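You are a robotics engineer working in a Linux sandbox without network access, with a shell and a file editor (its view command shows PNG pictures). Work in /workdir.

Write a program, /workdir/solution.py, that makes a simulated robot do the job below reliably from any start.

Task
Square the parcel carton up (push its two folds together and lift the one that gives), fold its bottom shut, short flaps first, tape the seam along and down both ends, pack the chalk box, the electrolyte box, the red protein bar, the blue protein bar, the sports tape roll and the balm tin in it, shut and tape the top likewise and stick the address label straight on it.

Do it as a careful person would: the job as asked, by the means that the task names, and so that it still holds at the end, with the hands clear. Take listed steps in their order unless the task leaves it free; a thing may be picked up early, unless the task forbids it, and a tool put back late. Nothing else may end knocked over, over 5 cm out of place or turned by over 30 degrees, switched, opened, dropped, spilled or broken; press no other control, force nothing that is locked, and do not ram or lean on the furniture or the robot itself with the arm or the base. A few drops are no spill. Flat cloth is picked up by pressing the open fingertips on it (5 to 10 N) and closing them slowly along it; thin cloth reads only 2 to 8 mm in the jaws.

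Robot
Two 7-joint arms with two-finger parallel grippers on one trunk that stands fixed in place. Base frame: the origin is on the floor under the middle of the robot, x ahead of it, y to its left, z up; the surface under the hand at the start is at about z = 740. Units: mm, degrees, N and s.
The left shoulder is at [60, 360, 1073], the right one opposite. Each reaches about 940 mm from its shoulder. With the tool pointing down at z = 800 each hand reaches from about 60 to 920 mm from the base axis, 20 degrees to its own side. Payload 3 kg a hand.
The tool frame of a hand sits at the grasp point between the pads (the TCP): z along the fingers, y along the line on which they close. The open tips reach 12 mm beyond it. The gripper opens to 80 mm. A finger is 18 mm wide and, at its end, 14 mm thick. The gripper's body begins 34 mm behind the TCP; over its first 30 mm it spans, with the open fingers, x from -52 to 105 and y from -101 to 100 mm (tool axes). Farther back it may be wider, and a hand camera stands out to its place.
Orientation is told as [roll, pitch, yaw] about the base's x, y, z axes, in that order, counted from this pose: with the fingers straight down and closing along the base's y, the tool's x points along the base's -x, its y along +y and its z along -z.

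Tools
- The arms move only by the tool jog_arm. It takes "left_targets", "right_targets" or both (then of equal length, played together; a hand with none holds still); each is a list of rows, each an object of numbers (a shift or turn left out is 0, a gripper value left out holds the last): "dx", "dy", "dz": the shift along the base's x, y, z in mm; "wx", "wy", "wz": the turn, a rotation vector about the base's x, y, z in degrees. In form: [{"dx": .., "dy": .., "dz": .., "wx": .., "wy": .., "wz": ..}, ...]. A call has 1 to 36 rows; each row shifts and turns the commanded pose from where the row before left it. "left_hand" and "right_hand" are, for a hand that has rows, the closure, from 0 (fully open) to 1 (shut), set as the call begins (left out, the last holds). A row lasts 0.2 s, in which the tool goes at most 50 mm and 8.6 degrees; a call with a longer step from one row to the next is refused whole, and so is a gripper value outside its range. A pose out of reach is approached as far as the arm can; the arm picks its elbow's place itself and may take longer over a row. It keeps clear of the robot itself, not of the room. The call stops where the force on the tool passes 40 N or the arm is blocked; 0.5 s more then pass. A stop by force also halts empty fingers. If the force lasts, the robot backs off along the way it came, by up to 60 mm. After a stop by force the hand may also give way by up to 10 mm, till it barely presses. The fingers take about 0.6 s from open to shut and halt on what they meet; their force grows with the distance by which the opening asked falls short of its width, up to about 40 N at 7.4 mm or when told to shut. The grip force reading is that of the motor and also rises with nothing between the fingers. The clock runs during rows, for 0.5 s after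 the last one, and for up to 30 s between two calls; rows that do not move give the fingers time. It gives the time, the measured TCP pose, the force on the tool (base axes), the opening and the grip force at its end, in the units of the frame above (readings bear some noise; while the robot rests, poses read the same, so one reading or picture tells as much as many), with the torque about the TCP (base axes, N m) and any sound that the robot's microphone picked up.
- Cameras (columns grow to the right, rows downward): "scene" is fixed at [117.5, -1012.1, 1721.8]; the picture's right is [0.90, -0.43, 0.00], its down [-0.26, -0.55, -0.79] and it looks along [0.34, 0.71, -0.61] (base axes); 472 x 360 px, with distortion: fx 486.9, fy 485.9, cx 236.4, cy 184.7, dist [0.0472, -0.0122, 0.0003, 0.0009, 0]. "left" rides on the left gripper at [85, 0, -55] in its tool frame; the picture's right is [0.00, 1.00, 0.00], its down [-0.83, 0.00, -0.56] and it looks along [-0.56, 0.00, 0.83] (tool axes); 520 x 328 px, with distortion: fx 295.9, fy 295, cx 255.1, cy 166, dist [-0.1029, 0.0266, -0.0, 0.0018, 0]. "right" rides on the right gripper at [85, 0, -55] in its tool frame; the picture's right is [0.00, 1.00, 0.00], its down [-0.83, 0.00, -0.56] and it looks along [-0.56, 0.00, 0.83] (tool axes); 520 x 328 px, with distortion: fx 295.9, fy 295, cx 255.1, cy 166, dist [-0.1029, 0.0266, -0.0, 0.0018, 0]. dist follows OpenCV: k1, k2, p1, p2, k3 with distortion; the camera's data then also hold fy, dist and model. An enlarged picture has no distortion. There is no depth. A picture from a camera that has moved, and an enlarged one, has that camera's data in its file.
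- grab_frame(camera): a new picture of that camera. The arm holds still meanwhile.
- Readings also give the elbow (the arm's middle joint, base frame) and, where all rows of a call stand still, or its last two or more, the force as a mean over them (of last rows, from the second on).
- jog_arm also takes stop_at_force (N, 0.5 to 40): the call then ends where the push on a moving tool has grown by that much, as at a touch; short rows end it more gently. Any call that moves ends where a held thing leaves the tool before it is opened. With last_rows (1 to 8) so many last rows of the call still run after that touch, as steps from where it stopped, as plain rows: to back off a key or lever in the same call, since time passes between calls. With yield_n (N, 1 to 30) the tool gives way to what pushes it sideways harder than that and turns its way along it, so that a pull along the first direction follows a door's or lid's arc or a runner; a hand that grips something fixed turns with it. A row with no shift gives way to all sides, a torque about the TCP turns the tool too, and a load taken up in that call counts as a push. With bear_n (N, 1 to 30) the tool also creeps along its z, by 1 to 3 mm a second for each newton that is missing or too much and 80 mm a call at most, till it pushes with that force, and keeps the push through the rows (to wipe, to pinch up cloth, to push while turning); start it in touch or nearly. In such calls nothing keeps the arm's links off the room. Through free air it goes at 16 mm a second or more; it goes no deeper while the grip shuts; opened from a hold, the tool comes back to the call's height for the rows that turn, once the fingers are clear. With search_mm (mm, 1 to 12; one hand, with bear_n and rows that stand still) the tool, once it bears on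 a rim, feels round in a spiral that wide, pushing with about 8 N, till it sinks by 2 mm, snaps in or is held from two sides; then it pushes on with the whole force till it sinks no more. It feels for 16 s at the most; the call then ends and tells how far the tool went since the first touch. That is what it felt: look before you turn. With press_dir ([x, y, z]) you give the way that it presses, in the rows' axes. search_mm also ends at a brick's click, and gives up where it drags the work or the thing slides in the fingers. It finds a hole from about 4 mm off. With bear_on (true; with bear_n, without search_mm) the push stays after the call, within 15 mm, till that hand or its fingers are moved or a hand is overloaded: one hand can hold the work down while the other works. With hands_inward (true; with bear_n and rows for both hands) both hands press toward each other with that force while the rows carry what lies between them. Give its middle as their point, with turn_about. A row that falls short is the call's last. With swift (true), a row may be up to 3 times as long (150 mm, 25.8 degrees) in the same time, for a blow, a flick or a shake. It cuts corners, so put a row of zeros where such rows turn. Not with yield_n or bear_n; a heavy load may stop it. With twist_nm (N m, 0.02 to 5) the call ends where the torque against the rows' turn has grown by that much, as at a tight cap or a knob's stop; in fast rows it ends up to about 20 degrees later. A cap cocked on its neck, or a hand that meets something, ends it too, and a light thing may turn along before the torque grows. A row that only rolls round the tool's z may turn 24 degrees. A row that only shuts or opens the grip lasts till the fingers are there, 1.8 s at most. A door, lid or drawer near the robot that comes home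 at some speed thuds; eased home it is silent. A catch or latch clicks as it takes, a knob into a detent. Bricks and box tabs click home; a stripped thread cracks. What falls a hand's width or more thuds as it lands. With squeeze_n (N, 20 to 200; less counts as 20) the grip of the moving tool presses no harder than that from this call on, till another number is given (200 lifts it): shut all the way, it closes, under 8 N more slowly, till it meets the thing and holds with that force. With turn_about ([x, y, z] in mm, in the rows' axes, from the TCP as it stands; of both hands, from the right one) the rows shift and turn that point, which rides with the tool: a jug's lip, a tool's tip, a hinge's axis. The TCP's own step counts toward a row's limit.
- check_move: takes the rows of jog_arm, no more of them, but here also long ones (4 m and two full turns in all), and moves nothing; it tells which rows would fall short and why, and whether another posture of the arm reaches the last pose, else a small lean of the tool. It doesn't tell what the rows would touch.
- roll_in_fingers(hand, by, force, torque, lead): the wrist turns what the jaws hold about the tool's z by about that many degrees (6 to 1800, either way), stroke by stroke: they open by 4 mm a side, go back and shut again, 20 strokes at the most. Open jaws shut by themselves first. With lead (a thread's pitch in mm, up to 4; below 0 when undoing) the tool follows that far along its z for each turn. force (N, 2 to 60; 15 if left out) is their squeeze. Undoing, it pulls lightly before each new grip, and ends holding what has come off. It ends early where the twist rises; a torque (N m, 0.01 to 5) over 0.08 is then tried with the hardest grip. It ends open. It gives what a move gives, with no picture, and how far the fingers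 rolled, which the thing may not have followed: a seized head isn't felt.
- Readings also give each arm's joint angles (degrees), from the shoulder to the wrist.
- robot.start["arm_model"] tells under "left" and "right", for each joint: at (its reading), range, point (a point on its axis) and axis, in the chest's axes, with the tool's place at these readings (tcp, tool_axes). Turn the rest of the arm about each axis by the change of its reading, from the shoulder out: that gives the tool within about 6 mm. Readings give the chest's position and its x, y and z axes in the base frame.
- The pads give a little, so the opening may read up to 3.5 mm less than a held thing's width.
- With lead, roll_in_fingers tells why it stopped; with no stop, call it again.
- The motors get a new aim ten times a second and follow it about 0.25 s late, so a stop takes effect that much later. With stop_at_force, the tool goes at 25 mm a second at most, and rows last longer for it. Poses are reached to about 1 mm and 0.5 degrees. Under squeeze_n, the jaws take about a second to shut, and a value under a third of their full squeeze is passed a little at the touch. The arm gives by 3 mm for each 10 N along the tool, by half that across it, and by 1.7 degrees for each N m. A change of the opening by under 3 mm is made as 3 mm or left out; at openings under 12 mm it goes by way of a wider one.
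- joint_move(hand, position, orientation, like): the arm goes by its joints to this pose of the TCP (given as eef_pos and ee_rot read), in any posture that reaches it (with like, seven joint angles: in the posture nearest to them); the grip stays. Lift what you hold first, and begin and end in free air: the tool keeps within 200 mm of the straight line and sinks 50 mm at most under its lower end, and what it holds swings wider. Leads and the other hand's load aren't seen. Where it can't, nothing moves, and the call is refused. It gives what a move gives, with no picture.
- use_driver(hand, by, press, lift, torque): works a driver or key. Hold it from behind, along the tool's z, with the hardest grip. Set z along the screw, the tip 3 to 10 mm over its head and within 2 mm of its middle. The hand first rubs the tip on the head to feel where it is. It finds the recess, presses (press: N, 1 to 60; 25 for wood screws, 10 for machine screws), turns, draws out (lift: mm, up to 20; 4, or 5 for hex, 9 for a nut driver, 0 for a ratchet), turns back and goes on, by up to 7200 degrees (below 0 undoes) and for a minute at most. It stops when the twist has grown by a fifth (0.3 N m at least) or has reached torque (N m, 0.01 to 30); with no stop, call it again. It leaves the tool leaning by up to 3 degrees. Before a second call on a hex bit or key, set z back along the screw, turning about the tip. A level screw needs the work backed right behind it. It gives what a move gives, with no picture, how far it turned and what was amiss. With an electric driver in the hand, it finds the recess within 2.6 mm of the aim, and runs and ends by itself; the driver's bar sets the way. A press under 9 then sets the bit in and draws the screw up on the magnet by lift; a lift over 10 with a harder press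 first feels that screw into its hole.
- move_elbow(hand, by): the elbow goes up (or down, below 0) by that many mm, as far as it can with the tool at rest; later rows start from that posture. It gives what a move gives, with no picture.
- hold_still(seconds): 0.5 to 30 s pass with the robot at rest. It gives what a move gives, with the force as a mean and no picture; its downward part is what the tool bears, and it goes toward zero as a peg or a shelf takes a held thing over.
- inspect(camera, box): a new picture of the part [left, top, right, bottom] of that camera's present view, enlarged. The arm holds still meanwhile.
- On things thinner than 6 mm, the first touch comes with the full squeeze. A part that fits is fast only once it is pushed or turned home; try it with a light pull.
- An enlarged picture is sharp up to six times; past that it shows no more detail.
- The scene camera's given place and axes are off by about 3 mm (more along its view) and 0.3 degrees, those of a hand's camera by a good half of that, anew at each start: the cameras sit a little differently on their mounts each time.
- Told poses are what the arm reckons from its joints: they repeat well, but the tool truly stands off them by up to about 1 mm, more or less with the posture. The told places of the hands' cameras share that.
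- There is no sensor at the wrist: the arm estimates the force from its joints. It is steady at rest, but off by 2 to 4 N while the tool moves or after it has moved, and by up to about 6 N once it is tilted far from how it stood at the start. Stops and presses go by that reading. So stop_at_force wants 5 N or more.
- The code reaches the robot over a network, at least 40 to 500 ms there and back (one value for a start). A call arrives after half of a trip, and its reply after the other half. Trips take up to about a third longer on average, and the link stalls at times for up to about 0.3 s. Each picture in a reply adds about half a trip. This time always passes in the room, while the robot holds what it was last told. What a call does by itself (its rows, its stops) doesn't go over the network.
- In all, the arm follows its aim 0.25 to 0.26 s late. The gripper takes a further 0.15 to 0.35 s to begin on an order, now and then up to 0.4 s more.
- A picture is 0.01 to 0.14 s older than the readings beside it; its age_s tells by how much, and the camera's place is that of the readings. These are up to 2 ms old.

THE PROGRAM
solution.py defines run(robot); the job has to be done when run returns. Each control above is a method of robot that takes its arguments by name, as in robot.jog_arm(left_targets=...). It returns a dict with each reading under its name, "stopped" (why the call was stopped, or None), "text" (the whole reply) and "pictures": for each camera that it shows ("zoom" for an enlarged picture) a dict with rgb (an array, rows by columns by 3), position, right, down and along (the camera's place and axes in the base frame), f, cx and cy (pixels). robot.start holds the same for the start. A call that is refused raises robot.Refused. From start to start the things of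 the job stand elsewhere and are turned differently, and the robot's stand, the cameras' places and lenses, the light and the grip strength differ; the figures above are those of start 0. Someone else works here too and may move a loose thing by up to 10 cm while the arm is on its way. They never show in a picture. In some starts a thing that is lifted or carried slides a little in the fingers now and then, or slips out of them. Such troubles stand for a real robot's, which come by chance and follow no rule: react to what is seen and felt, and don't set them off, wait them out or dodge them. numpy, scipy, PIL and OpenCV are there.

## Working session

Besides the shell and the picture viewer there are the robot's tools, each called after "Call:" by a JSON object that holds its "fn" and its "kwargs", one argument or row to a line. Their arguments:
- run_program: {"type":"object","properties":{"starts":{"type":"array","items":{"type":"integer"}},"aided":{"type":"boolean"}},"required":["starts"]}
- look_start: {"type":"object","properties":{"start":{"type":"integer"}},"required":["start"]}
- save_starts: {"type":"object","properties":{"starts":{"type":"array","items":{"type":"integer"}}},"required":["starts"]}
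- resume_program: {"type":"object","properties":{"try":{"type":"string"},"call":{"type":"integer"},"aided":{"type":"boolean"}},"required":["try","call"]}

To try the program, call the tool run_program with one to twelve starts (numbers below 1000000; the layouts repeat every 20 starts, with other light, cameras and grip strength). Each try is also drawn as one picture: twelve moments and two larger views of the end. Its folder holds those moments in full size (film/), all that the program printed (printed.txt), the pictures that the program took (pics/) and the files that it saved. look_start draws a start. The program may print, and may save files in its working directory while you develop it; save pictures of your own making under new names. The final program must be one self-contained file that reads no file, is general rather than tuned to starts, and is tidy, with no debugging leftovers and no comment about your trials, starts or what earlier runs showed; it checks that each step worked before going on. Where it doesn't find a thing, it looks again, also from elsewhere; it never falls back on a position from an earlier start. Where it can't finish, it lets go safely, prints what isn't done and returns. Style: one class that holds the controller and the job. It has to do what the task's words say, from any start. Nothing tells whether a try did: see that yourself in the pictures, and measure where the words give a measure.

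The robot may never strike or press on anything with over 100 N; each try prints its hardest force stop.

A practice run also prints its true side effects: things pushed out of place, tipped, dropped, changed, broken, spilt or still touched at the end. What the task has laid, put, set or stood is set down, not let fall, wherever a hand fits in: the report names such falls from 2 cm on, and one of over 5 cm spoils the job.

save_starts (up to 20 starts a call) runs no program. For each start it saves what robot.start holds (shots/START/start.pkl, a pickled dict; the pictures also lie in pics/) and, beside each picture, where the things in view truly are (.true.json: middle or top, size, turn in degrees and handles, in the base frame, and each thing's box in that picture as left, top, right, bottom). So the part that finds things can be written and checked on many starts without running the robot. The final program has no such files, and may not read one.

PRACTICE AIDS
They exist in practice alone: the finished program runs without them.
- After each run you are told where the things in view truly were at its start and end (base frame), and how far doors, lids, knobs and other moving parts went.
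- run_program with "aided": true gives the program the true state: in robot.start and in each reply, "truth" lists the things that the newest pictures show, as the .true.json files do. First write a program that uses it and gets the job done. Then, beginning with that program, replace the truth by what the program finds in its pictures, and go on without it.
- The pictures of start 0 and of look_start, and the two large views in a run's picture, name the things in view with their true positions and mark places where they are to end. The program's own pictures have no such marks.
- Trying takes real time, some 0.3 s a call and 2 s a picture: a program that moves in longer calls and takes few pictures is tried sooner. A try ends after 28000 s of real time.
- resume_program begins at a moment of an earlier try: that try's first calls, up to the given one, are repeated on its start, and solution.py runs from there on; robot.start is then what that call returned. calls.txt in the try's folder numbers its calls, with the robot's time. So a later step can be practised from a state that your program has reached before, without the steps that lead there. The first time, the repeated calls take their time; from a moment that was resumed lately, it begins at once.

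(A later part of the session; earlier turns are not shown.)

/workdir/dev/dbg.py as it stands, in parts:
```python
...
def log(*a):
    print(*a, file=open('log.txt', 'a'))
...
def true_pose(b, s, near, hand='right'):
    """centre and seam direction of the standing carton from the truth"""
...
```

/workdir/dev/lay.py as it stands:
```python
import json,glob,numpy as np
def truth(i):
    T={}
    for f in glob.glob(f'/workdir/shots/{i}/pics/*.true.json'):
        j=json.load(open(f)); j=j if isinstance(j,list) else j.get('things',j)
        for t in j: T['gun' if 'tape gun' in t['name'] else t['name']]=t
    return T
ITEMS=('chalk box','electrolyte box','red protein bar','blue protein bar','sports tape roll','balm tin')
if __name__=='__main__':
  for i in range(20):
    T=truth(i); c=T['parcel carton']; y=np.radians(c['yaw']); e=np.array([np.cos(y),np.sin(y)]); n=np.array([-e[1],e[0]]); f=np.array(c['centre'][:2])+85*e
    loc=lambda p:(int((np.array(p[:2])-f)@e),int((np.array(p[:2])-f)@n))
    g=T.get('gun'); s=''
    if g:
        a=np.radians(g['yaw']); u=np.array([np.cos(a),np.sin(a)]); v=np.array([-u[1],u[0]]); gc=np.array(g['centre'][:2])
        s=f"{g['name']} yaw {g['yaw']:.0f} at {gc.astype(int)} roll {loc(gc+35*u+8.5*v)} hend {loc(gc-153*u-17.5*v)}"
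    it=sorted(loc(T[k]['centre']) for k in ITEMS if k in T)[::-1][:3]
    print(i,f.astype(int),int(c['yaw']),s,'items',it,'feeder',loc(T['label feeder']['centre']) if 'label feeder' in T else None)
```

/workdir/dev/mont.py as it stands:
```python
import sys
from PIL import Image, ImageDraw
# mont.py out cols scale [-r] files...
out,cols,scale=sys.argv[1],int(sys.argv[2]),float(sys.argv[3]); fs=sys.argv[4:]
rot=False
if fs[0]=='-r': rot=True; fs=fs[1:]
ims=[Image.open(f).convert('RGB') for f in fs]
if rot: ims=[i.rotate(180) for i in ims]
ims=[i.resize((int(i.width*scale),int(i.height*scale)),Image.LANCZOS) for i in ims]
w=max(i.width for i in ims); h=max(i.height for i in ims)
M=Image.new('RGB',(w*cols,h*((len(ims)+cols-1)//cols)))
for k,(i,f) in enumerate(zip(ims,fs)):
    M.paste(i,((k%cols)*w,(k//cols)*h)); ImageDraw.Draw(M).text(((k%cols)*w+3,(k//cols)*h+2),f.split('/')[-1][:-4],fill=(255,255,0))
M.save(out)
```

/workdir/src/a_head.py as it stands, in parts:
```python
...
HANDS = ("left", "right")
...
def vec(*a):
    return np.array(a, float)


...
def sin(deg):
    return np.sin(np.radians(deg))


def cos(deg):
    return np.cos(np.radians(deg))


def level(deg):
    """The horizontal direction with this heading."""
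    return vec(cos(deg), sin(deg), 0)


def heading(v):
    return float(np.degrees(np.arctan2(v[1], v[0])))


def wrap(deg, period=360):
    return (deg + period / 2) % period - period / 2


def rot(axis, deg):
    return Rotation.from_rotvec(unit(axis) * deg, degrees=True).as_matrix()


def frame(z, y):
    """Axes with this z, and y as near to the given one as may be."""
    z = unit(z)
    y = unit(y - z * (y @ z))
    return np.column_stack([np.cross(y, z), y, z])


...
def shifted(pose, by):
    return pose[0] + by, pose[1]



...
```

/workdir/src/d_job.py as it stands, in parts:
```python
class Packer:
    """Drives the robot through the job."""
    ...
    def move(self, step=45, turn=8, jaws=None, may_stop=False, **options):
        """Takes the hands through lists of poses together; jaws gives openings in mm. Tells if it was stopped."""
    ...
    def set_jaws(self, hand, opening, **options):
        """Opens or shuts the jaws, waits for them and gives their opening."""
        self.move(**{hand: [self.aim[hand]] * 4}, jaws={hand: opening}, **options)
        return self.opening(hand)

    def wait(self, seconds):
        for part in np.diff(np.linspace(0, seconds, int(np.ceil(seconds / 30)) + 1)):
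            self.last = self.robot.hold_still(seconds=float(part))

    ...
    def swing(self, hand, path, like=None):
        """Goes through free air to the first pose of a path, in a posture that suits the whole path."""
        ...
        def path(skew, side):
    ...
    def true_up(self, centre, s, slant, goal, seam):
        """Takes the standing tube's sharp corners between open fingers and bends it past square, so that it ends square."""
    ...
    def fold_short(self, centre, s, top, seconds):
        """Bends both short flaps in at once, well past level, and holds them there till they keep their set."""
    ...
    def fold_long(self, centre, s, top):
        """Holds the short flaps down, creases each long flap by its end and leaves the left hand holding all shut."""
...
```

```bash
cd /workdir && cat src/a_head.py src/b_arm.py src/d_job.py dev/dbg.py dev/e1.py dev/mk.sh dev/last.sh
```

```text
"""Erects, packs, tapes and labels a parcel carton with two arms."""
import cv2
import numpy as np
from scipy.optimize import least_squares
from scipy.spatial.transform import Rotation

HANDS = ("left", "right")
X, Y, Z = np.eye(3)
DOWN = np.diag([-1.0, 1.0, -1.0])   # tool axes at roll = pitch = yaw = 0
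TABLE = 740.0


class Trouble(Exception):
    """A step did not work."""


def vec(*a):
    return np.array(a, float)


def unit(v):
    return np.asarray(v, float) / np.linalg.norm(v)


def sin(deg):
    return np.sin(np.radians(deg))


def cos(deg):
    return np.cos(np.radians(deg))


def level(deg):
    """The horizontal direction with this heading."""
    return vec(cos(deg), sin(deg), 0)


def heading(v):
    return float(np.degrees(np.arctan2(v[1], v[0])))


def wrap(deg, period=360):
    return (deg + period / 2) % period - period / 2


def rot(axis, deg):
    return Rotation.from_rotvec(unit(axis) * deg, degrees=True).as_matrix()


def frame(z, y):
    """Axes with this z, and y as near to the given one as may be."""
    z = unit(z)
    y = unit(y - z * (y @ z))
    return np.column_stack([np.cross(y, z), y, z])


def lean(toward, deg, camera_behind=True):
    """Fingers down, tips leaning toward a direction, jaws closing level; the camera ahead or behind."""
    y = np.cross(Z, toward)
    return frame(toward * sin(deg) - Z * cos(deg), y if camera_behind else -y)


def between(a, b, step, turn):
    """How many steps lead from pose a to pose b."""
    angle = np.degrees(Rotation.from_matrix(b[1] @ a[1].T).magnitude())
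    return max(1, int(np.ceil(np.linalg.norm(b[0] - a[0]) / step)), int(np.ceil(angle / turn)))


def blend(a, b, n):
    """n poses that lead evenly from a to b."""
    turn = Rotation.from_matrix(b[1] @ a[1].T).as_rotvec()
    return [(a[0] + (b[0] - a[0]) * k, Rotation.from_rotvec(turn * k).as_matrix() @ a[1])
            for k in np.arange(1, n + 1) / n]


def shifted(pose, by):
    return pose[0] + by, pose[1]



GUN_GRIP = vec(-45, -17.5, 0)       # in the gun's axes: x toward the roller, y toward the blade's side, z up
GUN_ROLLER = vec(141.5, -50.5, 0)
GUN_TOOL = rot(Y, -24) @ np.diag([1.0, -1.0, -1.0])

class Arm:
    """Kinematics of one arm, for many postures at once; used to choose grasps and postures."""

    def __init__(self, model, chest):
        self.at = np.radians(model["at"])
        self.low, self.high = np.radians(model["range"]).T
        self.points = np.array(model["point"]) + chest
        self.axes = np.array([unit(a) for a in model["axis"]])
        self.tcp = np.array(model["tcp"]) + chest
        self.tool = Rotation.from_matrix(np.array(model["tool_axes"]).T).as_matrix()

    def forward(self, q):
        R, shift = np.tile(np.eye(3), (len(q), 1, 1)), np.zeros((len(q), 3))
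        points, axes = [], []
        for k in range(7):
            points.append(R @ self.points[k] + shift)
            axes.append(R @ self.axes[k])
            turn = Rotation.from_rotvec(np.outer(q[:, k] - self.at[k], self.axes[k])).as_matrix()
            shift = shift + np.einsum("nij,nj->ni", R, self.points[k] - turn @ self.points[k])
            R = R @ turn
        return R @ self.tcp + shift, R @ self.tool, np.stack(points, 1), np.stack(axes, 1)

    def outline(self, q):
        """Points about 55 mm under the arm's skin, from the base to the hand."""
        tcp, R, points, axes = self.forward(q)
        back, across = R[:, :, 2], R[:, :, 1]
        knots = [points[:, 0] - 300 * Z, points[:, 0], points[:, 3], points[:, 4] + 40 * axes[:, 5], tcp - 240 * back,
                 tcp - 70 * back, tcp - 70 * back + 55 * across, tcp - 70 * back - 55 * across]
        return np.stack([a + (b - a) * k for a, b in zip(knots, knots[1:]) for k in (0.25, 0.5, 0.75, 1)], 1)

    def solve(self, pose, q, rounds, other):
        """Postures near q for the pose, and the room they leave to the joint limits and to both arms."""
        for k in range(rounds + 1):
            tcp, R, points, axes = self.forward(q)
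            miss = np.hstack([(pose[0] - tcp) / 300,
                              Rotation.from_matrix(pose[1] @ R.transpose(0, 2, 1)).as_rotvec()])
            if k == rounds:
                break
            J = np.concatenate([np.cross(axes, tcp[:, None] - points) / 300, axes], 2).transpose(0, 2, 1)
            inverse = J.transpose(0, 2, 1) @ np.linalg.inv(J @ J.transpose(0, 2, 1) + 1e-3 * np.eye(6))
            dq = (inverse @ miss[..., None])[..., 0]
            if k < rounds - 3:
                away = np.exp((self.low - q) / 0.3) - np.exp((q - self.high) / 0.3)
                dq += 0.1 * ((np.eye(7) - inverse @ J) @ away[..., None])[..., 0]
            dq *= np.minimum(1, 0.4 / np.maximum(1e-9, abs(dq).max(1)))[:, None]
            q = np.clip(q + dq, self.low, self.high)
        room = np.degrees(np.minimum(q - self.low, self.high - q)).min(1)
        room -= np.maximum(0, 300 * np.linalg.norm(miss, axis=1) - 2)
        own = self.outline(q)
        apart = np.linalg.norm(own[:, 8:, None] - other, axis=3).min((1, 2))
        folded = np.linalg.norm(own[:, 11:, None] - own[:, None, :4], axis=3).min((1, 2))
        elbow_up = points[:, 3, 2] - points[:, 0, 2]
        return q, np.min([room, (apart - 120) / 2, (folded - 120) / 2, elbow_up / 2], axis=0)

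    def plan(self, path, near, other):
        """The room that the best posture leaves along a path, and that posture at its first pose."""
        seeds = np.random.default_rng(0).uniform(0.6 * self.low, 0.6 * self.high, (24, 7))
        seeds[:, :3] = seeds[:, :3] * 0.6 + vec(0, 0.5, 0)
        first, room = self.solve(path[0], np.vstack([near, seeds]), 30, other)
        q = first
        for a, b in zip(path, path[1:]):
            for pose in blend(a, b, between(a, b, 80, 20)):
                q, now = self.solve(pose, q, 6, other)
                room = np.minimum(room, now)
        best = np.argmax(np.minimum(room, 35) - 2 * abs(first - near)[:, :5].sum(1) - 20 * (first[:, 1] < -0.8))
        return room[best], np.degrees(first[best])


class Packer:
    """Drives the robot through the job."""

    def __init__(self, robot):
        self.robot = robot
        self.last = robot.start
        chest = np.array(self.last["chest position"], float)
        self.arms = {h: Arm(self.last["arm_model"][h], chest) for h in HANDS}
        self.aim = {h: self.pose(h) for h in HANDS}

    # ---- moving ----

    def pose(self, hand):
        turn = Rotation.from_euler("xyz", self.last[hand + "_ee_rot"], degrees=True)
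        return np.array(self.last[hand + "_eef_pos"], float), turn.as_matrix() @ DOWN

    def force(self, hand):
        return np.array(self.last[hand + "_wrist_force"], float)

    def opening(self, hand):
        return float(self.last[hand + "_opening"])

    def joints(self, hand):
        return np.radians(self.last[hand + "_joint angles"])

    def move(self, step=45, turn=8, jaws=None, may_stop=False, **options):
        """Takes the hands through lists of poses together; jaws gives openings in mm. Tells if it was stopped."""
        ways = {h: options.pop(h) for h in HANDS if h in options}
        ways = {h: way if isinstance(way, list) else [way] for h, way in ways.items()}
        paths = {h: [self.aim[h]] for h in ways}
        for k in range(max(map(len, ways.values()))):
            goals = {h: way[min(k, len(way) - 1)] for h, way in ways.items()}
            n = max(between(paths[h][-1], goals[h], step, turn) for h in ways)
            for h in ways:
                paths[h] += blend(paths[h][-1], goals[h], n)
        for h, opening in (jaws or {}).items():
            options[h + "_hand"] = float(np.clip(1 - opening / 80, 0, 1))
        for k in range(0, len(next(iter(paths.values()))) - 1, 36):
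            for h, path in paths.items():
                options[h + "_targets"] = [self.row(a, b) for a, b in zip(path[k:k + 36], path[k + 1:k + 37])]
            self.last = self.robot.jog_arm(**options)
            short = [line for line in self.last["text"].splitlines() if "out of reach" in line or "would meet" in line]
            why = self.last["stopped"] or "".join(short)
            if why:
                self.aim.update({h: self.pose(h) for h in ways})
                if may_stop:
                    return why
                raise Trouble(why)
        self.aim.update({h: path[-1] for h, path in paths.items()})
        return None

    @staticmethod
    def row(a, b):
        turn = Rotation.from_matrix(b[1] @ a[1].T).as_rotvec(degrees=True)
        return dict(zip(("dx", "dy", "dz", "wx", "wy", "wz"), map(float, np.r_[b[0] - a[0], turn])))

    def nudge(self, hand, by, **options):
        return self.move(**{hand: shifted(self.aim[hand], by)}, **options)

    def set_jaws(self, hand, opening, **options):
        """Opens or shuts the jaws, waits for them and gives their opening."""
        self.move(**{hand: [self.aim[hand]] * 4}, jaws={hand: opening}, **options)
        return self.opening(hand)

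    def wait(self, seconds):
        for part in np.diff(np.linspace(0, seconds, int(np.ceil(seconds / 30)) + 1)):
            self.last = self.robot.hold_still(seconds=float(part))

    def plan(self, hand, path):
        other = HANDS[hand == "left"]
        return self.arms[hand].plan(path, self.joints(hand), self.arms[other].outline(self.joints(other)[None])[0])

    def swing(self, hand, path, like=None):
        """Goes through free air to the first pose of a path, in a posture that suits the whole path."""
        if like is None:
            like = self.plan(hand, path)[1]
        for share in (0, 0.5, 0.5):
            if share:
                self.move(**{hand: blend(self.aim[hand], path[0], 2)[0]}, may_stop=True)
            try:
                self.last = self.robot.joint_move(
                    hand=hand, position=path[0][0].tolist(), like=[float(a) for a in like],
                    orientation=Rotation.from_matrix(path[0][1] @ DOWN).as_euler("xyz", degrees=True).tolist())
            except self.robot.Refused:
                self.trace("refused")
                continue
            self.aim[hand] = self.pose(hand)
            if self.last["stopped"]:
                raise Trouble(self.last["stopped"])
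            break
        self.move(**{hand: path[0]})

    def park(self, hand):
        side = 1 if hand == "left" else -1
        self.swing(hand, [(vec(430, 500 * side, 1130), DOWN)], like=[-20, -5, 0, 125, 0, 55, -20])

    # ---- erecting the carton ----

    def open_tube(self, fold, e, offset):
        """Pushes the folds together, lifts the right one and holds the tube open till the creases keep some set.

        fold is the middle of the left fold, e points to the right one, which is met offset mm from its middle.
        """
        n = np.cross(Z, e)

        def slide(angle):
            return 180 * (1 - cos(min(angle, 75)))

        def left(angle, press):
            tilt = np.interp(angle, [42, 60, 75, 88], [0, 12, 29, 39])
            clear = np.interp(angle, [12, 30, 75, 88], [1.2, 4, 4, 14])
            under = max(0, clear + 18 * sin(tilt) - 5) * cos(angle) / sin(angle)
            along = slide(angle) + under - 12 * sin(tilt) - 9 * cos(tilt) + press
            return fold + e * along + n * offset / 3 + Z * (clear + 12 * cos(tilt) + 9 * sin(tilt)), lean(e, tilt)

        def right(angle, press, slid):
            edge = fold + e * (slid + 240 + 170 * cos(angle)) + n * offset + Z * (170 * sin(angle) + 1.5)
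            return edge + e * (9 - press) + Z * 8, lean(-e, 0)

        beside = left(2, -7), right(2, -7, 0)
        inside = shifted(beside[0], e * 22 + Z * 13), shifted(beside[1], -e * 22 + Z * 17)
        self.move(left=shifted(inside[0], Z * 170), right=shifted(inside[1], Z * 170), jaws=dict(left=64, right=6))
        self.move(left=shifted(inside[0], Z * 20), right=shifted(inside[1], Z * 20))
        self.move(left=[inside[0], shifted(inside[0], -e * 22), beside[0]],
                  right=[inside[1], shifted(inside[1], e * 22), beside[1]], step=4)
        self.move(left=left(2, 13), right=right(2, 13, 0), step=3)
        angles = np.r_[3, 4, 5, 6, 8, 10, 12, np.linspace(15, 75, 20), 78, 81]
        presses = np.interp(angles, [6, 12, 25, 45], [13, 6, 3, 1.5])
        self.move(left=[left(a, p) for a, p in zip(angles, presses)],
                  right=[right(a, p, slide(a)) for a, p in zip(angles, presses)])
        self.trace("open")
        self.wait(22)
        self.move(left=left(75, 0), right=right(75, 0, slide(75)))
        self.move(right=[right(a, (a - 75) / 2, slide(75)) for a in np.linspace(70, 40, 7)], step=12)
        self.nudge("left", -e * 25, step=6)
        self.move(left=(self.aim["left"][0] - e * 25 + Z * 260, lean(e, 0)), right=shifted(self.aim["right"], Z * 160))
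        return fold + e * slide(75)

    def stand_up(self, middle, e, half, goal, seam):
        """Pinches the upper long flap of the lying carton and turns it up, so that the carton stands at goal.

        middle is the centre of the walls, e runs along them to the right, and half is how far the carton reaches
        beyond its middle, away from the robot.
        """
        n, rise = np.cross(Z, e), middle[2] - TABLE
        swivel = wrap(seam - heading(-e))
        grip = middle + e * 35 - n * 112 + Z * (rise - 1.75)

        def path(skew, side):
            tool = frame(rot(Z, skew) @ n, Z * side)
            before = grip - tool[:, 2] * 65
            poses = [(before + Z * 150, tool), (before, tool), (grip, tool)]
            for k in np.linspace(0, 1, 13):
                turn = rot(Z, swivel * k * k) @ rot(-e, 90 * k)
                height = 25 - 20 * k + half * sin(90 * k) + rise * cos(90 * k)
                centre = (middle + (goal - middle) * k) * vec(1, 1, 0) + Z * (TABLE + height)
                poses.append((centre + turn @ (grip - middle), turn @ tool))
            return poses + [shifted(poses[-1], Z * 50)]

        ways = [(h, path(skew, side)) for h, skew, side in
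                (("left", 0, 1), ("left", -15, 1), ("left", 0, -1), ("right", 15, 1), ("right", 0, -1))]
        hand, way = max(ways, key=lambda w: self.plan(*w)[0])
        self.set_jaws(hand, 80)
        self.swing(hand, way)
        self.move(**{hand: way[1]})
        self.move(**{hand: way[2]}, step=20)
        self.set_jaws(hand, 0)
        self.trace(hand + " pinched")
        self.move(**{hand: way[3:-1]}, step=20, turn=5)
        self.trace("turned")
        self.nudge(hand, -Z * 5, step=3)
        self.set_jaws(hand, 40)
        self.nudge(hand, Z * 50, step=25)
        self.nudge(hand, Z * 50, may_stop=True)
        self.trace("stands")

    def true_up(self, centre, s, slant, goal, seam):
        """Takes the standing tube's sharp corners between open fingers and bends it past square, so that it ends square."""
        turn = wrap(seam - heading(s))

        def fork(hand, angle, back=0):
            share = np.interp(angle, [slant, 125], [0, 1]) if angle > 0 else 1
            angle, side = abs(angle), 1 if hand == "left" else -1
            e = -rot(Z, turn * share) @ s
            inward = side * rot(Z, angle / 2) @ e
            corner = centre + (goal - centre) * share - side * (120 * e + 85 * rot(Z, angle) @ e)
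            depth = (32 * cos(angle / 2) - 3.5) / sin(angle / 2) - 9
            return corner + inward * (depth - back) + Z * 256, lean(inward, 0)

        for h in HANDS:
            self.set_jaws(h, 64)
            self.swing(h, [shifted(fork(h, slant, 65), Z * 70), fork(h, slant), fork(h, 135), fork(h, -80)])
        self.move(**{h: fork(h, slant, 65) for h in HANDS}, step=25)
        self.move(**{h: fork(h, slant) for h in HANDS}, step=12)
        self.trace("forked")
        self.move(**{h: [fork(h, a) for a in np.linspace(slant, 134, 24)] for h in HANDS}, step=10)
        self.trace("th134")
        self.wait(27)
        self.move(**{h: [fork(h, -a) for a in np.linspace(134, 76, 12)] for h in HANDS}, step=10)
        self.move(**{h: [fork(h, -76, 12), shifted(fork(h, -76, 20), Z * 90)] for h in HANDS})
        self.trace("square")

    # ---- folding ----

    @staticmethod
    def on_flap(hinge, inward, angle, radius, tool, gap=0):
        """The pose in which the fingertips touch a flap, folded by this angle, at a radius from its hinge."""
        outer = Z * sin(angle) - inward * cos(angle)
        spot = hinge + radius * (Z * cos(angle) + inward * sin(angle)) + (2 + gap) * outer
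        corner = vec(9, 14, 12) * np.clip(-tool.T @ outer / 0.15, -1, 1)
        return spot - tool @ vec(corner[0], corner[1], 12), tool

    def fold_short(self, centre, s, top, seconds):
        """Bends both short flaps in at once, well past level, and holds them there till they keep their set."""
        far = np.cross(s, Z)
        inward = dict(left=-s, right=s)

        def pose(hand, angle, gap=0):
            z = inward[hand] * sin(42) - Z * cos(42)
            hinge = centre - inward[hand] * 121.5 + far * 22 + Z * (top - 6)
            radius = np.interp(angle, [0, 70, 135], [70, 58, 42])
            return self.on_flap(hinge, inward[hand], angle, radius, frame(z, np.cross(z, -far)), gap)

        angles = np.linspace(0, 125, 22)
        for h in HANDS:
            self.set_jaws(h, 0)
            self.swing(h, [shifted(pose(h, 0, 70), Z * 100)] + [pose(h, a) for a in angles[::7]])
        self.move(**{h: [pose(h, 0, 70), pose(h, 0, 20)] for h in HANDS})
        self.move(**{h: [pose(h, a) for a in angles] for h in HANDS}, step=15)
        self.trace("short")
        self.wait(seconds)
        self.move(**{h: shifted(self.aim[h], Z * 170 - inward[h] * 80) for h in HANDS}, step=25)
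        self.trace("shortoff")

    @staticmethod
    def astride(centre, s, top, height):
        """The left hand's pose over both long flaps, near the left end of the seam."""
        return centre + s * 85 + Z * (top + 14.7 + height), lean(-s, 25)

    def fold_long(self, centre, s, top):
        """Holds the short flaps down, creases each long flap by its end and leaves the left hand holding all shut."""
        far = np.cross(s, Z)

        def hold(height):
            return centre + Z * (top + 7.5 + height), lean(-far, 24, False)

        def pinch(side, angle, out=0):
            turn = rot(s, -angle * side)
            return centre + far * 87 * side + Z * (top - 2) - s * (98 + out) + turn @ Z * 68, turn @ lean(s, 70, False)

        def crease(side, start, end):
            self.move(right=[pinch(side, angle) for angle in np.linspace(start, end, 8)[1:]], step=15)

        def take(side):
            self.move(right=pinch(side, 0, 50), jaws=dict(right=44))
            self.move(right=pinch(side, 0), step=20)
            if not 1 < self.set_jaws("right", 0) < 8:
                raise Trouble("the long flap is not in the fingers")

        def let_go(side, angle):
            self.set_jaws("right", 30)
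            self.move(right=pinch(side, angle, 55), step=15)

        self.set_jaws("left", 80)
        self.swing("left", [hold(130), hold(0), self.astride(centre, s, top, 130), self.astride(centre, s, top, 0)])
        self.swing("right", [shifted(pinch(-1, 0, 90), Z * 40), pinch(-1, 0), pinch(-1, 68), pinch(1, 0), pinch(1, 68)])
        take(-1)
        self.move(left=hold(45))
        self.move(left=hold(0), step=8)
        self.trace("hold")
        crease(-1, 0, 40)
        self.trace("f40")
        self.move(left=[shifted(hold(60), s * 10 + far * 15), shifted(hold(130), s * 60 + far * 20),
                        self.astride(centre, s, top, 130)])
        crease(-1, 40, 68)
        self.wait(15)
        crease(-1, 68, 40)
        let_go(-1, 40)
        self.trace("f1")
        take(1)
        crease(1, 0, 68)
        self.wait(5)
        crease(1, 68, 45)
        self.move(left=self.astride(centre, s, top, 75))
        self.move(left=self.astride(centre, s, top, 44), step=8)
        self.trace("f2")
        let_go(1, 45)
        self.move(left=self.astride(centre, s, top, 0), step=6, jaws=dict(left=66))
        self.move(left=self.astride(centre, s, top, -7), step=3)
        self.nudge("right", Z * 100 - s * 60)
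        self.trace("shut")

    # ---- taping ----

    def take_gun(self, centre, yaw):
        """Lifts the tape gun by its handle, which comes to rest against the back of the hand."""
        axes = rot(Z, yaw)
        grip = centre + axes @ GUN_GRIP, axes @ GUN_TOOL
        self.set_jaws("right", 56)
        self.swing("right", [shifted(grip, Z * 150), grip])
        self.move(right=shifted(grip, Z * 35))
        self.move(right=grip, step=10)
        self.set_jaws("right", 0)
        self.trace("gripped", "right")
        self.nudge("right", Z * 30, step=5)
        self.nudge("right", Z * 250, step=20)
        self.trace("lifted", "right")

import json, time
VERBOSE = False
from PIL import Image
def log(*a):
    print(*a, file=open('log.txt', 'a'))
def _keep(self, pic, name):
    Image.fromarray(pic['rgb']).save(f'{name}.png')
    json.dump({k: (v.tolist() if isinstance(v, np.ndarray) else v) for k, v in pic.items() if k != 'rgb'}, open(f'{name}.json', 'w'))
def _state(self, cam='scene', name=None):
    rep = self.robot.grab_frame(camera=cam)
    if name: _keep(self, rep['pictures'][cam], name)
    self.T = {t['name']: t for t in rep.get('truth', [])}
    return self.T
def _trace(self, tag, cam='scene'):
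    self.k = getattr(self, 'k', 0) + 1
    if VERBOSE: log("      ", *[str(self.pose(h)[0].round(1)) for h in HANDS])
    snd = [l for l in self.last['text'].split('\n') if 'heard' in l]
    T = _state(self, cam, f't{self.k:02d}_{tag}')
    c = T.get('parcel carton', {})
    ang = {''.join(w[0] for w in n.split()[2:]) if not n.startswith('parcel carton b') else 'k' + ''.join(w[0] for w in n.split()[3:]): t['now'] for n, t in T.items() if 'now' in t}
    f = lambda h: str(np.round(self.force(h)).astype(int).tolist()).replace(' ', '') + ' o%.0f' % self.opening(h) + ' m%.0f' % np.degrees(np.minimum(self.joints(h) - self.arms[h].low, self.arms[h].high - self.joints(h))).min()
    log(tag, 't%.0f' % self.last['clock'], [int(x) for x in c.get('centre', [])], c.get('yaw'), c.get('tilt'), ' '.join(f'{k}={v:.0f}' for k, v in sorted(ang.items()) if abs(v) > 0.5), 'L', f('left'), 'R', f('right'), *snd)
Packer.trace = _trace; Packer.state = _state; Packer.keep = _keep
_init = Packer.__init__
def _init2(self, robot):
    if 'arm_model' not in robot.start: robot.start['arm_model'] = ARM_MODEL
    _init(self, robot)
Packer.__init__ = _init2
def truth0(robot):
    return {t['name']: t for t in robot.start['truth']}
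ARM_MODEL = {'left': {'at': [1.29, -12.35, 0.11, 143.59, -0.06, 48.71, 1.34], 'range': [[-164.0, 164.0], [-99.0, 99.0], [-164.0, 164.0], [6.0, 174.0], [-164.0, 164.0], [-33.0, 179.0], [-209.0, 119.0]], 'point': [[60.0, 360.0, 0.0], [60.0, 360.0, 0.0], [-7.6, 361.5, 308.7], [73.0, 359.5, 326.3], [416.0, 351.3, 135.3], [416.0, 351.3, 135.3], [504.1, 349.2, 28.3]], 'axis': [[0.0, 0.0, -1.0], [0.0225, 0.9997, 0.0], [0.2139, -0.0048, -0.9768], [0.0244, 0.9997, 0.0004], [-0.7518, 0.0181, 0.6592], [0.0251, 0.9997, 0.0012], [-0.0009, -0.0012, 1.0]], 'slides': [False, False, False, False, False, False, False], 'tcp': [504.2, 349.3, -71.7], 'tool_axes': [[-1.0, 0.0018, -0.0009], [0.0018, 1.0, 0.0012], [0.0009, 0.0012, -1.0]]}, 'right': {'at': [30.84, -3.15, 4.28, 127.99, 0.32, 55.28, 34.98], 'range': [[-164.0, 164.0], [-99.0, 99.0], [-164.0, 164.0], [6.0, 174.0], [-164.0, 164.0], [-33.0, 179.0], [-209.0, 119.0]], 'point': [[60.0, -360.0, 0.0], [60.0, -360.0, 0.0], [45.1, -368.9, 315.5], [112.5, -321.5, 320.0], [409.2, -113.6, 168.3], [409.2, -113.6, 168.3], [481.1, -63.4, 61.1]], 'axis': [[0.0, 0.0, 1.0], [-0.5126, 0.8586, 0.0], [-0.0471, -0.0281, 0.9985], [-0.5752, 0.818, -0.0041], [0.6726, 0.4701, -0.5715], [-0.5726, 0.8198, 0.0005], [-0.0023, -0.001, -1.0]], 'slides': [False, False, False, False, False, False, False], 'tcp': [480.9, -63.5, -38.9], 'tool_axes': [[-1.0, 0.0008, 0.0023], [0.0008, 1.0, -0.001], [-0.0023, -0.001, -1.0]]}}

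def look_at(b, hand, target, along, dist):
    cam = frame(unit(along), np.cross(along, Z) * -1 if abs(unit(along)[2]) < 0.99 else Y); R = cam @ frame(vec(-0.56, 0, 0.83), Y).T
    return target - unit(along) * dist - R @ vec(85, 0, -55), R
def true_pose(b, s, near, hand='right'):
    """centre and seam direction of the standing carton from the truth"""
    T = dict(b.state())
    if sum('pivot' in t and 'flap' in n for n, t in T.items()) < 2:
        b.swing(hand, [(near + vec(60, 0, 450), DOWN)]); T.update(b.state(hand)); b.nudge(hand, vec(0, 250 if hand == 'left' else -250, 0))
    cs = []; ss = []
    for n, t in T.items():
        if 'flap' in n and 'pivot' in t:
            ax = unit(vec(*t['axis'][:2], 0)); long = n.split()[2] in ('front', 'back'); nr = np.cross(ax, Z)
            cs.append([vec(*t['pivot'][:2], TABLE) + k * nr * (87 if long else 121.5) for k in (1, -1)])
            if long: ss.append(ax * np.sign(ax @ s))
    c = np.mean([min(c, key=lambda p: np.linalg.norm((p - near)[:2])) for c in cs], 0)
    s = unit(np.mean(ss, 0)) if ss else s
    log('   pose', c.round(1), round(heading(s), 1), len(cs))
    return c, s
def true_gun(b, near):
    for d in (vec(60, 0, 350), vec(160, 0, 350), vec(0, -60, 380), vec(120, 60, 420)):
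        b.swing('right', [(near + d, DOWN)]); g = b.state('right').get('red tape gun') or b.state().get('red tape gun')
        if g: log('   gun', g['centre'], g['yaw']); return vec(*g['centre']), g['yaw']
def run(robot):
    b=Packer(robot); c=truth0(robot)['parcel carton']; e=level(c['yaw']); n=np.cross(Z,e); f=vec(*c['centre'][:2],TABLE)+85*e
    try:
        A=b.open_tube(f-205*e,e,-30); b.trace('opened'); log('   A',A.round(),'front wall',(A+120*e).round())
        b.park('left'); b.park('right')
        mid=A+e*(120+85*cos(47))+Z*66
        goal=vec(np.clip(f[0],470,580),np.clip(f[1],-90,0),TABLE); log('   goal',goal.round())
        b.stand_up(mid,e,136,goal,115)
        b.true_up(goal,level(115),50,goal,115)
        c,s=true_pose(b,level(115),goal)
    except Trouble as t: log('TROUBLE',t); b.trace('x')
#!/bin/bash
cd /workdir; cat src/[a-y]_*.py dev/dbg.py ${1:-dev/e1.py} > solution.py; python3 -c "import ast;ast.parse(open('solution.py').read())"
#!/bin/bash
ls -d /workdir/runs/*/ | sort -V | tail -1
```

```bash
cd /workdir
python3 - <<'E'
import re
s=open('src/d_job.py').read()
a=s.index('    def true_up'); b=s.index('    # ---- folding')
s=s[:a]+'''    def true_up(self, centre, s, slant, goal, seam):
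        """Pinches both short flaps of the standing tube and shears it past square, so that it ends square at goal."""
        turn = wrap(seam - heading(s))

        def pinch(hand, angle, share):
            side = 1 if hand == "left" else -1
            along = rot(Z, turn * share) @ s
            outward = side * rot(Z, angle - 90) @ along
            middle = centre + (goal - centre) * share
            return middle + side * 120 * along + 1.5 * outward + Z * 252, frame(-Z, side * outward)

        for h in HANDS:
            self.set_jaws(h, 70)
            self.swing(h, [shifted(pinch(h, slant, 0), Z * 80), pinch(h, slant, 0), pinch(h, 133, 1)])
        self.move(**{h: pinch(h, slant, 0) for h in HANDS}, step=15)
        self.move(**{h: [self.aim[h]] * 4 for h in HANDS}, jaws=dict(left=0, right=0))
        self.trace("pinched")
        self.move(**{h: [pinch(h, a, k) for a, k in np.linspace((slant, 0), (133, 1), 24)] for h in HANDS}, step=10)
        self.trace("th134")
        self.wait(27)
        self.move(**{h: [pinch(h, a, 1) for a in np.linspace(133, 87, 12)] for h in HANDS}, step=10)
        self.trace("th87")
        self.move(**{h: [self.aim[h]] * 4 for h in HANDS}, jaws=dict(left=40, right=40))
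        self.move(**{h: shifted(self.aim[h], Z * 80) for h in HANDS})
        self.trace("square")

'''+s[b:]
open('src/d_job.py','w').write(s)
E
cat runs/056_start7/calls.txt | cut -c1-110 | sed -n 20,50p; cat runs/056_start7/log.txt
```

```text
20 66.8 s jog_arm
21 68.2 s jog_arm
22 70.2 s jog_arm
23 70.3 s grab_frame
24 76.3 s jog_arm
25 76.4 s grab_frame
26 77.5 s jog_arm
27 79.3 s jog_arm
28 80.3 s jog_arm
29 81.3 s jog_arm
30 81.5 s grab_frame
31 83.4 s jog_arm
32 86.1 s joint_move
33 86.9 s jog_arm
34 89.1 s jog_arm
35 92.4 s joint_move
36 93.2 s jog_arm
37 94.4 s jog_arm
38 96.2 s jog_arm
39 96.3 s grab_frame
40 103.2 s jog_arm
41 103.3 s grab_frame
42 131.1 s hold_still
43 134.1 s jog_arm
44 135.5 s jog_arm
45 135.6 s grab_frame
46 135.9 s grab_frame
open t17 [461, -25, 751] -88.0 3 kw=92 lw=88 L [0,1,-3] o64 m25 R [0,-1,1] o6 m23
opened t49 [459, -12, 742] -86.0 0 kw=135 lw=45 L [0,0,-3] o64 m30 R [0,0,1] o6 m23
   A [457. 100. 740.] front wall [463. -20. 740.]
   goal [470.   0. 740.]
left pinched t70 [458, -14, 743] -86.0 1 kbf=1 kw=134 lw=46 L [-1,-1,-1] o3 m36 R [0,1,1] o6 m35
turned t76 [384, 9, 878] -65.0 88 kbf=-2 kw=126 lw=54 rw=54 L [-1,-1,-3] o3 m32 R [0,0,1] o6 m35
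stands t81 [384, 16, 876] -64.0 90 kw=129 lw=51 rw=51 L [0,0,-1] o40 m35 R [1,0,1] o6 m35
forked t96 [386, 19, 876] -65.0 90 fbf=1 kw=129 lw=51 rbf=1 rw=51 L [0,1,-1] o64 m27 R [1,0,0] o64 m54
th134 t103 [383, 9, 876] -30.0 90 fbf=1 kbf=1 kw=156 lw=24 rw=24 L [-1,1,0] o64 m35 R [1,1,2] o64 m61
square t136 [407, 33, 876] -50.0 90 fbf=1 kbf=1 kw=147 lw=33 rw=33 L [0,0,-2] o64 m30 R [1,1,0] o64 m70
   pose [490.    9.8 740. ] 130.5 4
```

```bash
cd /workdir && cat > dev/e1.py <<'E'
def run(robot):
    b=Packer(robot)
    try:
        goal=vec(470,0,740)
        b.true_up(goal,level(115),51,vec(520,-40,740),115)
        c,s=true_pose(b,level(115),vec(520,-40,740))
        b.fold_short(c,s,929,20)
        c,s=true_pose(b,level(115),c)
        b.fold_long(c,s,929)
    except Trouble as t: log('TROUBLE',t); b.trace('x')
E
dev/mk.sh
```

```text
(no output)
```

Call:
{"fn": "resume_program", "kwargs": {
  "try": "056_start7",
  "call": 30,
  "aided": true
}}

```text
start 7: the program ran to its end; ended at 147 s after 29 calls; force stops 0; side effects: none; picture: runs/057_start7/film.png
truly, at the start (base frame, mm): parcel carton middle [456.0, 113.0, 742.0], turned -87.0 degrees; chalk box middle [623.0, 224.0, 757.0], turned 122.0 degrees; parcel carton inside top [411.0, 110.0, 828.0], turned -87.0 degrees; electrolyte box middle [390.0, 329.0, 753.0], turned 46.0 degrees; red protein bar middle [302.0, 433.0, 749.0], turned 143.0 degrees; blue protein bar middle [395.0, 511.0, 749.0], turned -84.0 degrees; sports tape roll middle [633.0, 379.0, 752.0], turned -94.0 degrees; balm tin middle [520.0, 412.0, 751.0], turned -19.0 degrees; address label middle [458.0, -406.0, 815.0], turned -94.0 degrees; parcel carton back top flap middle [558.0, -52.0, 752.0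], turned to 0.0 degrees (shut 90.0, open 0.0); parcel carton back wall middle [465.0, -57.0, 752.0], turned to 178.0 degrees (shut 90.0, open 0.0); parcel carton front top flap middle [549.0, 118.0, 742.0], turned to 0.0 degrees (shut 90.0, open 0.0); parcel carton back bottom flap middle [371.0, -62.0, 752.0], turned to 0.0 degrees (shut 90.0, open 0.0); parcel carton left top flap middle [544.0, 152.0, 749.0], turned to 0.0 degrees (shut 90.0, open 0.0); parcel carton left wall middle [454.0, 148.0, 749.0], turned to 2.0 degrees (shut 90.0, open 0.0); parcel carton front bottom flap middle [362.0, 107.0, 742.0], turned to 0.0 degrees (shut 90.0, open 0.0)
truly, at the end (base frame, mm): parcel carton middle [422.0, -81.0, 876.0], turned -65.0 degrees; chalk box middle [624.0, 224.0, 757.0], turned 122.0 degrees; parcel carton inside top [500.0, -44.0, 921.0], turned -65.0 degrees; electrolyte box middle [390.0, 329.0, 753.0], turned 46.0 degrees; blue protein bar middle [395.0, 511.0, 749.0], turned -84.0 degrees; sports tape roll middle [633.0, 379.0, 752.0], turned -94.0 degrees; balm tin middle [520.0, 412.0, 751.0], turned -19.0 degrees; parcel carton right bottom flap middle [554.0, -158.0, 966.0], turned to 0.4 degrees (shut 90.0, open 0.0); parcel carton back bottom flap middle [582.0, -15.0, 970.0], turned to 0.7 degrees (shut 90.0, open 0.0); parcel carton front bottom flap middle [422.0, -81.0, 970.0], turned to 0.3 degrees (shut 90.0, open 0.0); parcel carton back wall middle [582.0, -15.0, 876.0], turned to 92.9 degrees (shut 90.0, open 0.0); parcel carton left bottom flap middle [450.0, 62.0, 966.0], turned to 0.3 degrees (shut 90.0, open 0.0); parcel carton left wall middle [450.0, 62.0, 876.0], turned to 87.1 degrees (shut 90.0, open 0.0); parcel carton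 back top flap middle [581.0, -15.0, 783.0], turned to 0.8 degrees (shut 90.0, open 0.0); parcel carton front top flap middle [422.0, -81.0, 783.0], turned to 0.2 degrees (shut 90.0, open 0.0); red tape gun middle [519.0, -290.0, 769.0], turned -18.0 degrees
truly, parts that move: parcel carton back top flap turns from 90 (shut) to 0 (open) degrees: 0 at the start, 0 to 0.8 on the way, 0.8 at the end; parcel carton back wall turns from 90 (shut) to 0 (open) degrees: 178 at the start, 47.8 to 178 on the way, 92.9 at the end; parcel carton front top flap turns from 90 (shut) to 0 (open) degrees: 0 at the start, 0 to 0.6 on the way, 0.2 at the end; parcel carton back bottom flap turns from 90 (shut) to 0 (open) degrees: 0 at the start, -1.9 to 1.4 on the way, 0.7 at the end; parcel carton left top flap turns from 90 (shut) to 0 (open) degrees: 0 at the start, 0 to 0 on the way, 0 at the end; parcel carton left wall turns from 90 (shut) to 0 (open) degrees: 2 at the start, 2 to 132.2 on the way, 87.1 at the end; parcel carton front bottom flap turns from 90 (shut) to 0 (open) degrees: 0 at the start, 0 to 0.3 on the way, 0.3 at the end; parcel carton left bottom flap turns from 90 (shut) to 0 (open) degrees: 0 at the start, 0 to 1.1 on the way, 0.3 at the end
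```

```bash
cd /workdir && cat $(dev/last.sh)log.txt; ls $(dev/last.sh)
```

```text
pinched t98 [367, 24, 876] -65.0 90 kbf=1 kw=129 lw=51 rw=51 L [0,2,0] o3 m31 R [0,-1,0] o3 m45
th134 t104 [478, -138, 877] -64.0 90 kbf=1 kw=48 lbf=1 lw=132 rbf=1 rw=132 L [-2,2,-1] o4 m44 R [1,1,1] o3 m51
th87 t134 [421, -81, 876] -65.0 90 kbf=1 kw=93 lw=87 rw=87 L [-1,0,-2] o3 m43 R [1,1,4] o3 m51
square t138 [422, -81, 876] -65.0 90 kw=93 lw=87 rw=87 L [0,0,0] o40 m49 R [-1,0,1] o40 m57
   pose [500.2 -47.4 740. ] 115.5 4
refused t141 [422, -81, 876] -65.0 90 kw=93 lw=87 rw=87 L [0,0,0] o0 m49 R [-1,0,1] o40 m57
refused t143 [422, -81, 876] -65.0 90 ktf=1 kw=93 lw=87 L [0,0,-1] o0 m72 R [0,0,1] o40 m57
refused t146 [422, -81, 876] -65.0 90 ktf=1 kw=93 lw=87 L [2,0,-1] o0 m23 R [0,0,1] o40 m57
TROUBLE left hand out of reach, approached as far as the arm can: row 1 (row 1: the arm is stretched; short by 41.0 mm and 2.0 degrees)
x t147 [422, -81, 876] -65.0 90 ktf=1 kw=93 lw=87 L [2,0,-1] o0 m21 R [-1,0,1] o40 m57
calls.txt
film
film.png
log.txt
pics
printed.txt
solution.py
t01_pinched.json
t01_pinched.png
t02_th134.json
t02_th134.png
t03_th87.json
t03_th87.png
t04_square.json
t04_square.png
t05_refused.json
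t05_refused.png
t06_refused.json
t06_refused.png
t07_refused.json
t07_refused.png
t08_x.json
t08_x.png
```

```bash
cd /workdir && d=$(dev/last.sh); python3 dev/mont.py /tmp/m.png 3 1 $d/t01*.png $d/t02*.png $d/t04*.png $d/t05*.png $d/t06*.png $d/t07*.png; cat $d/calls.txt | tail -32 | tr '\n' ';'; cat dev/k3.py; python3 -c "
import sys; sys.path.insert(0,'dev')
import lay
for i in range(20):
    T=lay.truth(i); c=T['parcel carton']
    import numpy as np
    e=np.array([np.cos(np.radians(c['yaw'])),np.sin(np.radians(c['yaw']))]); f=np.array(c['centre'][:2])+85*e
    print(i,f.round(),c['yaw'],' '.join(n.split()[0][:4]+str([int(x) for x in t['centre'][:2]]).replace(' ','') for n,t in T.items() if 'parcel' not in n))
"
```

```text
25 76.4 s grab_frame;26 77.5 s jog_arm;27 79.3 s jog_arm;28 80.3 s jog_arm;29 81.3 s jog_arm;30 81.5 s grab_frame;31 83.3 s jog_arm;32 86.1 s joint_move;33 87.0 s jog_arm;34 89.2 s jog_arm;35 92.3 s joint_move;36 93.1 s jog_arm;37 95.6 s jog_arm;38 97.8 s jog_arm;39 98.0 s grab_frame;40 103.5 s jog_arm;41 103.6 s grab_frame;42 131.3 s hold_still;43 134.4 s jog_arm;44 134.5 s grab_frame;45 136.4 s jog_arm;46 138.2 s jog_arm;47 138.3 s grab_frame;48 138.5 s grab_frame;49 140.6 s jog_arm;50 140.8 s grab_frame;51 143.4 s jog_arm;52 143.6 s grab_frame;53 145.8 s jog_arm;54 146.0 s grab_frame;55 147.0 s jog_arm;56 147.1 s grab_frame;import sys; sys.path.insert(0,'dev')
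exec(open('src/a_head.py').read()); exec(open('src/b_arm.py').read()); exec(open('src/d_job.py').read())
src=open('dev/dbg.py').read(); exec([l for l in src.split('\n') if l.startswith('ARM_MODEL')][0])
A={h:Arm(ARM_MODEL[h],vec(0,0,1073.2)) for h in HANDS}
NEAR=np.radians([-20, -5, 0, 125, 0, 55, -20]); FAR=np.array([[5000,0,0.]])
def gun_pose(roller,s,alpha,tilt=28,u=-45):
    G=rot(Y,-tilt)@np.diag([1.,-1,-1]); r=G.T@vec(141.5-u,-33,0)
    uu=-Z*cos(alpha)+s*sin(alpha); v=-s*cos(alpha)-Z*sin(alpha)
    R=np.column_stack([uu,v,np.cross(uu,v)])@G
    return roller-R@r,R
def paths(c,sig,top):
    s=level(sig); far=np.cross(s,Z); inward=dict(left=-s,right=s); P={}
    def sh(hand, angle, gap=0):
        z = inward[hand] * sin(42) - Z * cos(42)
        hinge = c - inward[hand] * 121.5 + far * 22 + Z * (top - 6)
        return Packer.on_flap(hinge, inward[hand], angle, np.interp(angle, [0, 70, 135], [70, 58, 42]), frame(z, np.cross(z, -far)), gap)
    for h in HANDS: P['sh'+h[0]]=(h,[sh(h,0,30),sh(h,45),sh(h,90),sh(h,125),shifted(sh(h,125),Z*120-inward[h]*20)])
    Rh=lean(-far,24,False); hold=c+Z*(top+8); Rl=lean(-s,25,True); st=c+s*85+Z*(top+15)
    P['hold']=('left',[(hold+Z*130,Rh),(hold,Rh),(hold+Z*130+s*60,Rh),(st+Z*130,Rl),(st,Rl)])
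    Rp=lean(s,70,False)
    def pin(k,a,out=0):
        Q=rot(s,-a*k); return c+far*87*k+Z*(top-2)-s*(98+out)+Q@Z*68,Q@Rp
    P['pin']=('right',[pin(-1,0,55),pin(-1,0),pin(-1,68),pin(-1,38,55),pin(1,0,55),pin(1,0),pin(1,68),pin(1,48,55)])
    ro=lambda u,h,a: gun_pose(c+s*u+Z*(top+h),s,a)
    P['tape']=('right',[ro(-170,-55,12),ro(-135,-55,12),ro(-135,12,12),ro(-30,12,5),ro(120,12,-47),ro(135,-55,-50),ro(145,-55,-30),ro(190,0,-30)])
    return P
if __name__=='__main__':
  for top in (189,105):
    for sig in (100,115,130):
      for x,y in ((450,-100),(450,20),(520,-40),(590,-100),(590,20)):
        P=paths(vec(x,y,TABLE),sig,top)
        print(top,sig,x,y,' '.join(f'{k}:{A[h].plan(p,NEAR,FAR)[0]:.0f}' for k,(h,p) in P.items()),flush=True)
0 [536.  23.] -73.0 chal[691,191] elec[543,334] red[706,300] blue[786,417] spor[580,470] balm[642,392] addr[665,-468]
1 [546. -82.] -90.0 chal[511,180] elec[708,193] red[404,189] blue[753,55] spor[513,303] balm[510,398] gun[530,-363]
2 [638. -20.] -90.0 chal[781,230] elec[664,394] red[500,233] blue[462,345] spor[777,352] balm[608,276] addr[713,-465] gun[637,-306] labe[739,-465]
3 [615. -64.] -81.0 chal[758,235] elec[404,171] red[363,53] blue[512,212] spor[477,374] balm[559,391] addr[641,-514]
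4 [488. -20.] -90.0 chal[519,475] elec[626,402] red[570,239] blue[410,431] spor[677,268] balm[513,369] addr[563,-465] leaf[857,-25]
5 [611. -55.] -96.0 chal[808,212] elec[538,422] red[535,228] blue[708,267] spor[645,424] balm[727,390] addr[633,-514]
6 [438. -20.] -90.0 chal[661,186] elec[588,417] red[304,367] blue[439,227] spor[598,275] balm[440,392] addr[513,-465]
7 [460.  28.] -87.0 chal[623,224] elec[390,329] red[302,433] blue[395,511] spor[633,379] balm[520,412] addr[458,-406]
8 [622. -46.] -117.0 chal[561,460] elec[722,309] red[549,341] blue[822,171] spor[732,475] balm[500,251] addr[794,-465]
9 [438.  30.] -90.0 chal[640,169] elec[589,455] red[308,375] blue[417,302] spor[390,461] balm[529,316] addr[513,-415] leaf[807,25]
10 [588. -70.] -90.0 chal[784,39] elec[683,218] red[449,349] blue[548,220] spor[573,413] balm[742,323] addr[663,-515] gun[587,-356]
11 [ 511. -137.] -77.0 chal[649,121] elec[674,249] red[470,218] blue[731,18] spor[417,349] balm[555,301] addr[570,-622]
12 [601. -47.] -81.0 chal[737,275] elec[505,341] red[508,217] blue[616,245] spor[565,428] balm[877,270] addr[777,-462]
13 [398. -26.] -85.0 chal[428,339] elec[609,-71] red[468,274] blue[556,387] spor[416,454] balm[301,271] addr[549,-471]
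14 [513.  46.] -75.0 chal[382,434] elec[708,189] red[738,461] blue[533,369] spor[433,574] balm[542,520] addr[562,-397] gun[613,-200] leaf[914,96]
15 [596. -98.] -58.0 chal[803,107] elec[591,251] red[687,169] blue[665,428] spor[441,266] balm[491,371] addr[545,-510] gun[673,-353]
16 [488. -20.] -90.0 chal[370,416] elec[720,254] red[347,294] blue[645,397] spor[460,467] balm[559,424] addr[563,-465]
17 [533.  14.] -93.0 chal[700,521] elec[640,416] red[500,342] blue[442,434] spor[656,265] balm[532,481] addr[645,-463] leaf[866,47]
18 [542.  56.] -83.0 chal[754,200] elec[747,308] red[758,43] blue[461,391] spor[568,330] balm[664,421] addr[691,-513]
19 [547.  29.] -79.0 chal[749,205] elec[423,409] red[402,268] blue[639,383] spor[336,393] balm[533,442] addr[655,-490] leaf[839,-98]
```

View /tmp/m.png

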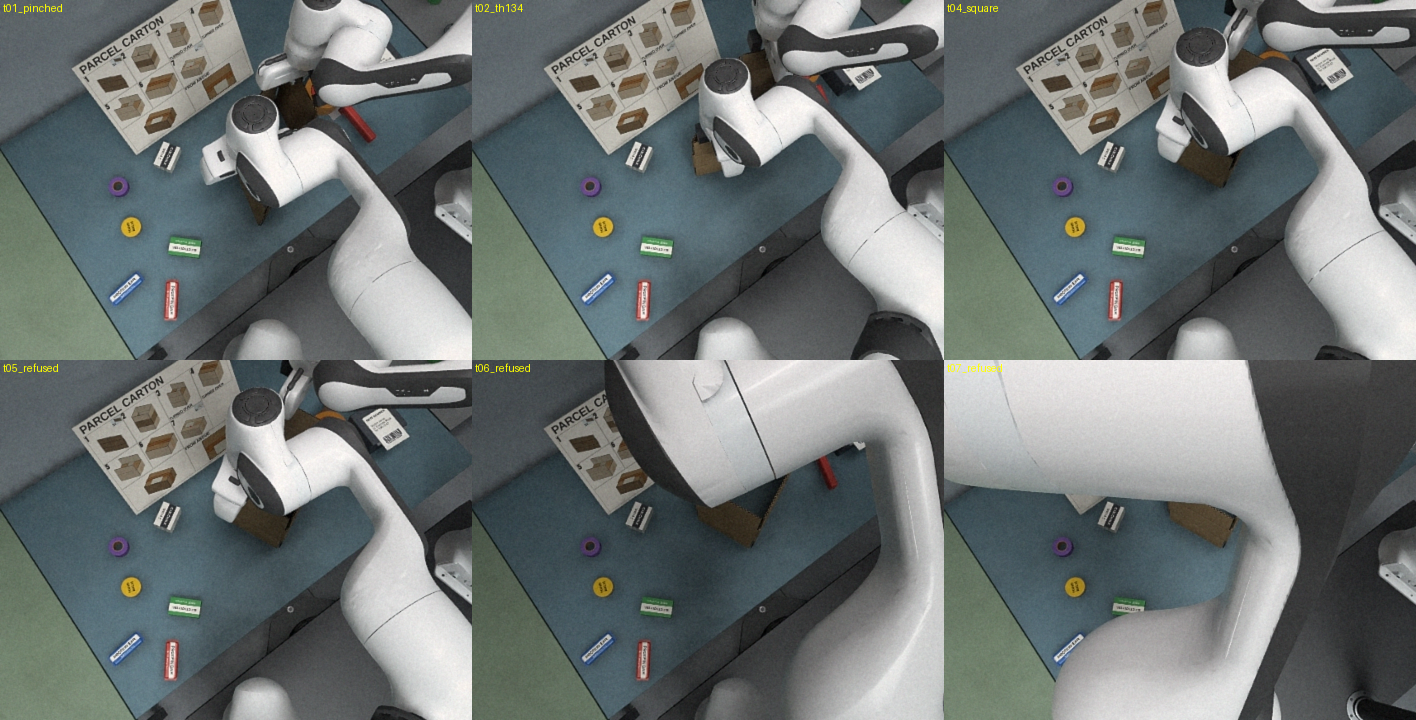

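```bash
cd /workdir && python3 - <<'E'
s=open('src/d_job.py').read()
s=s.replace('''        self.move(**{h: pinch(h, slant, 0) for h in HANDS}, step=15)
''','''            self.trace("swung")
        self.move(**{h: pinch(h, slant, 0) for h in HANDS}, step=15)
        self.trace("down")
''')
open('src/d_job.py','w').write(s)
E
sed -i 's/,929/,189/' dev/e1.py; dev/mk.sh
```

```text
(no output)
```

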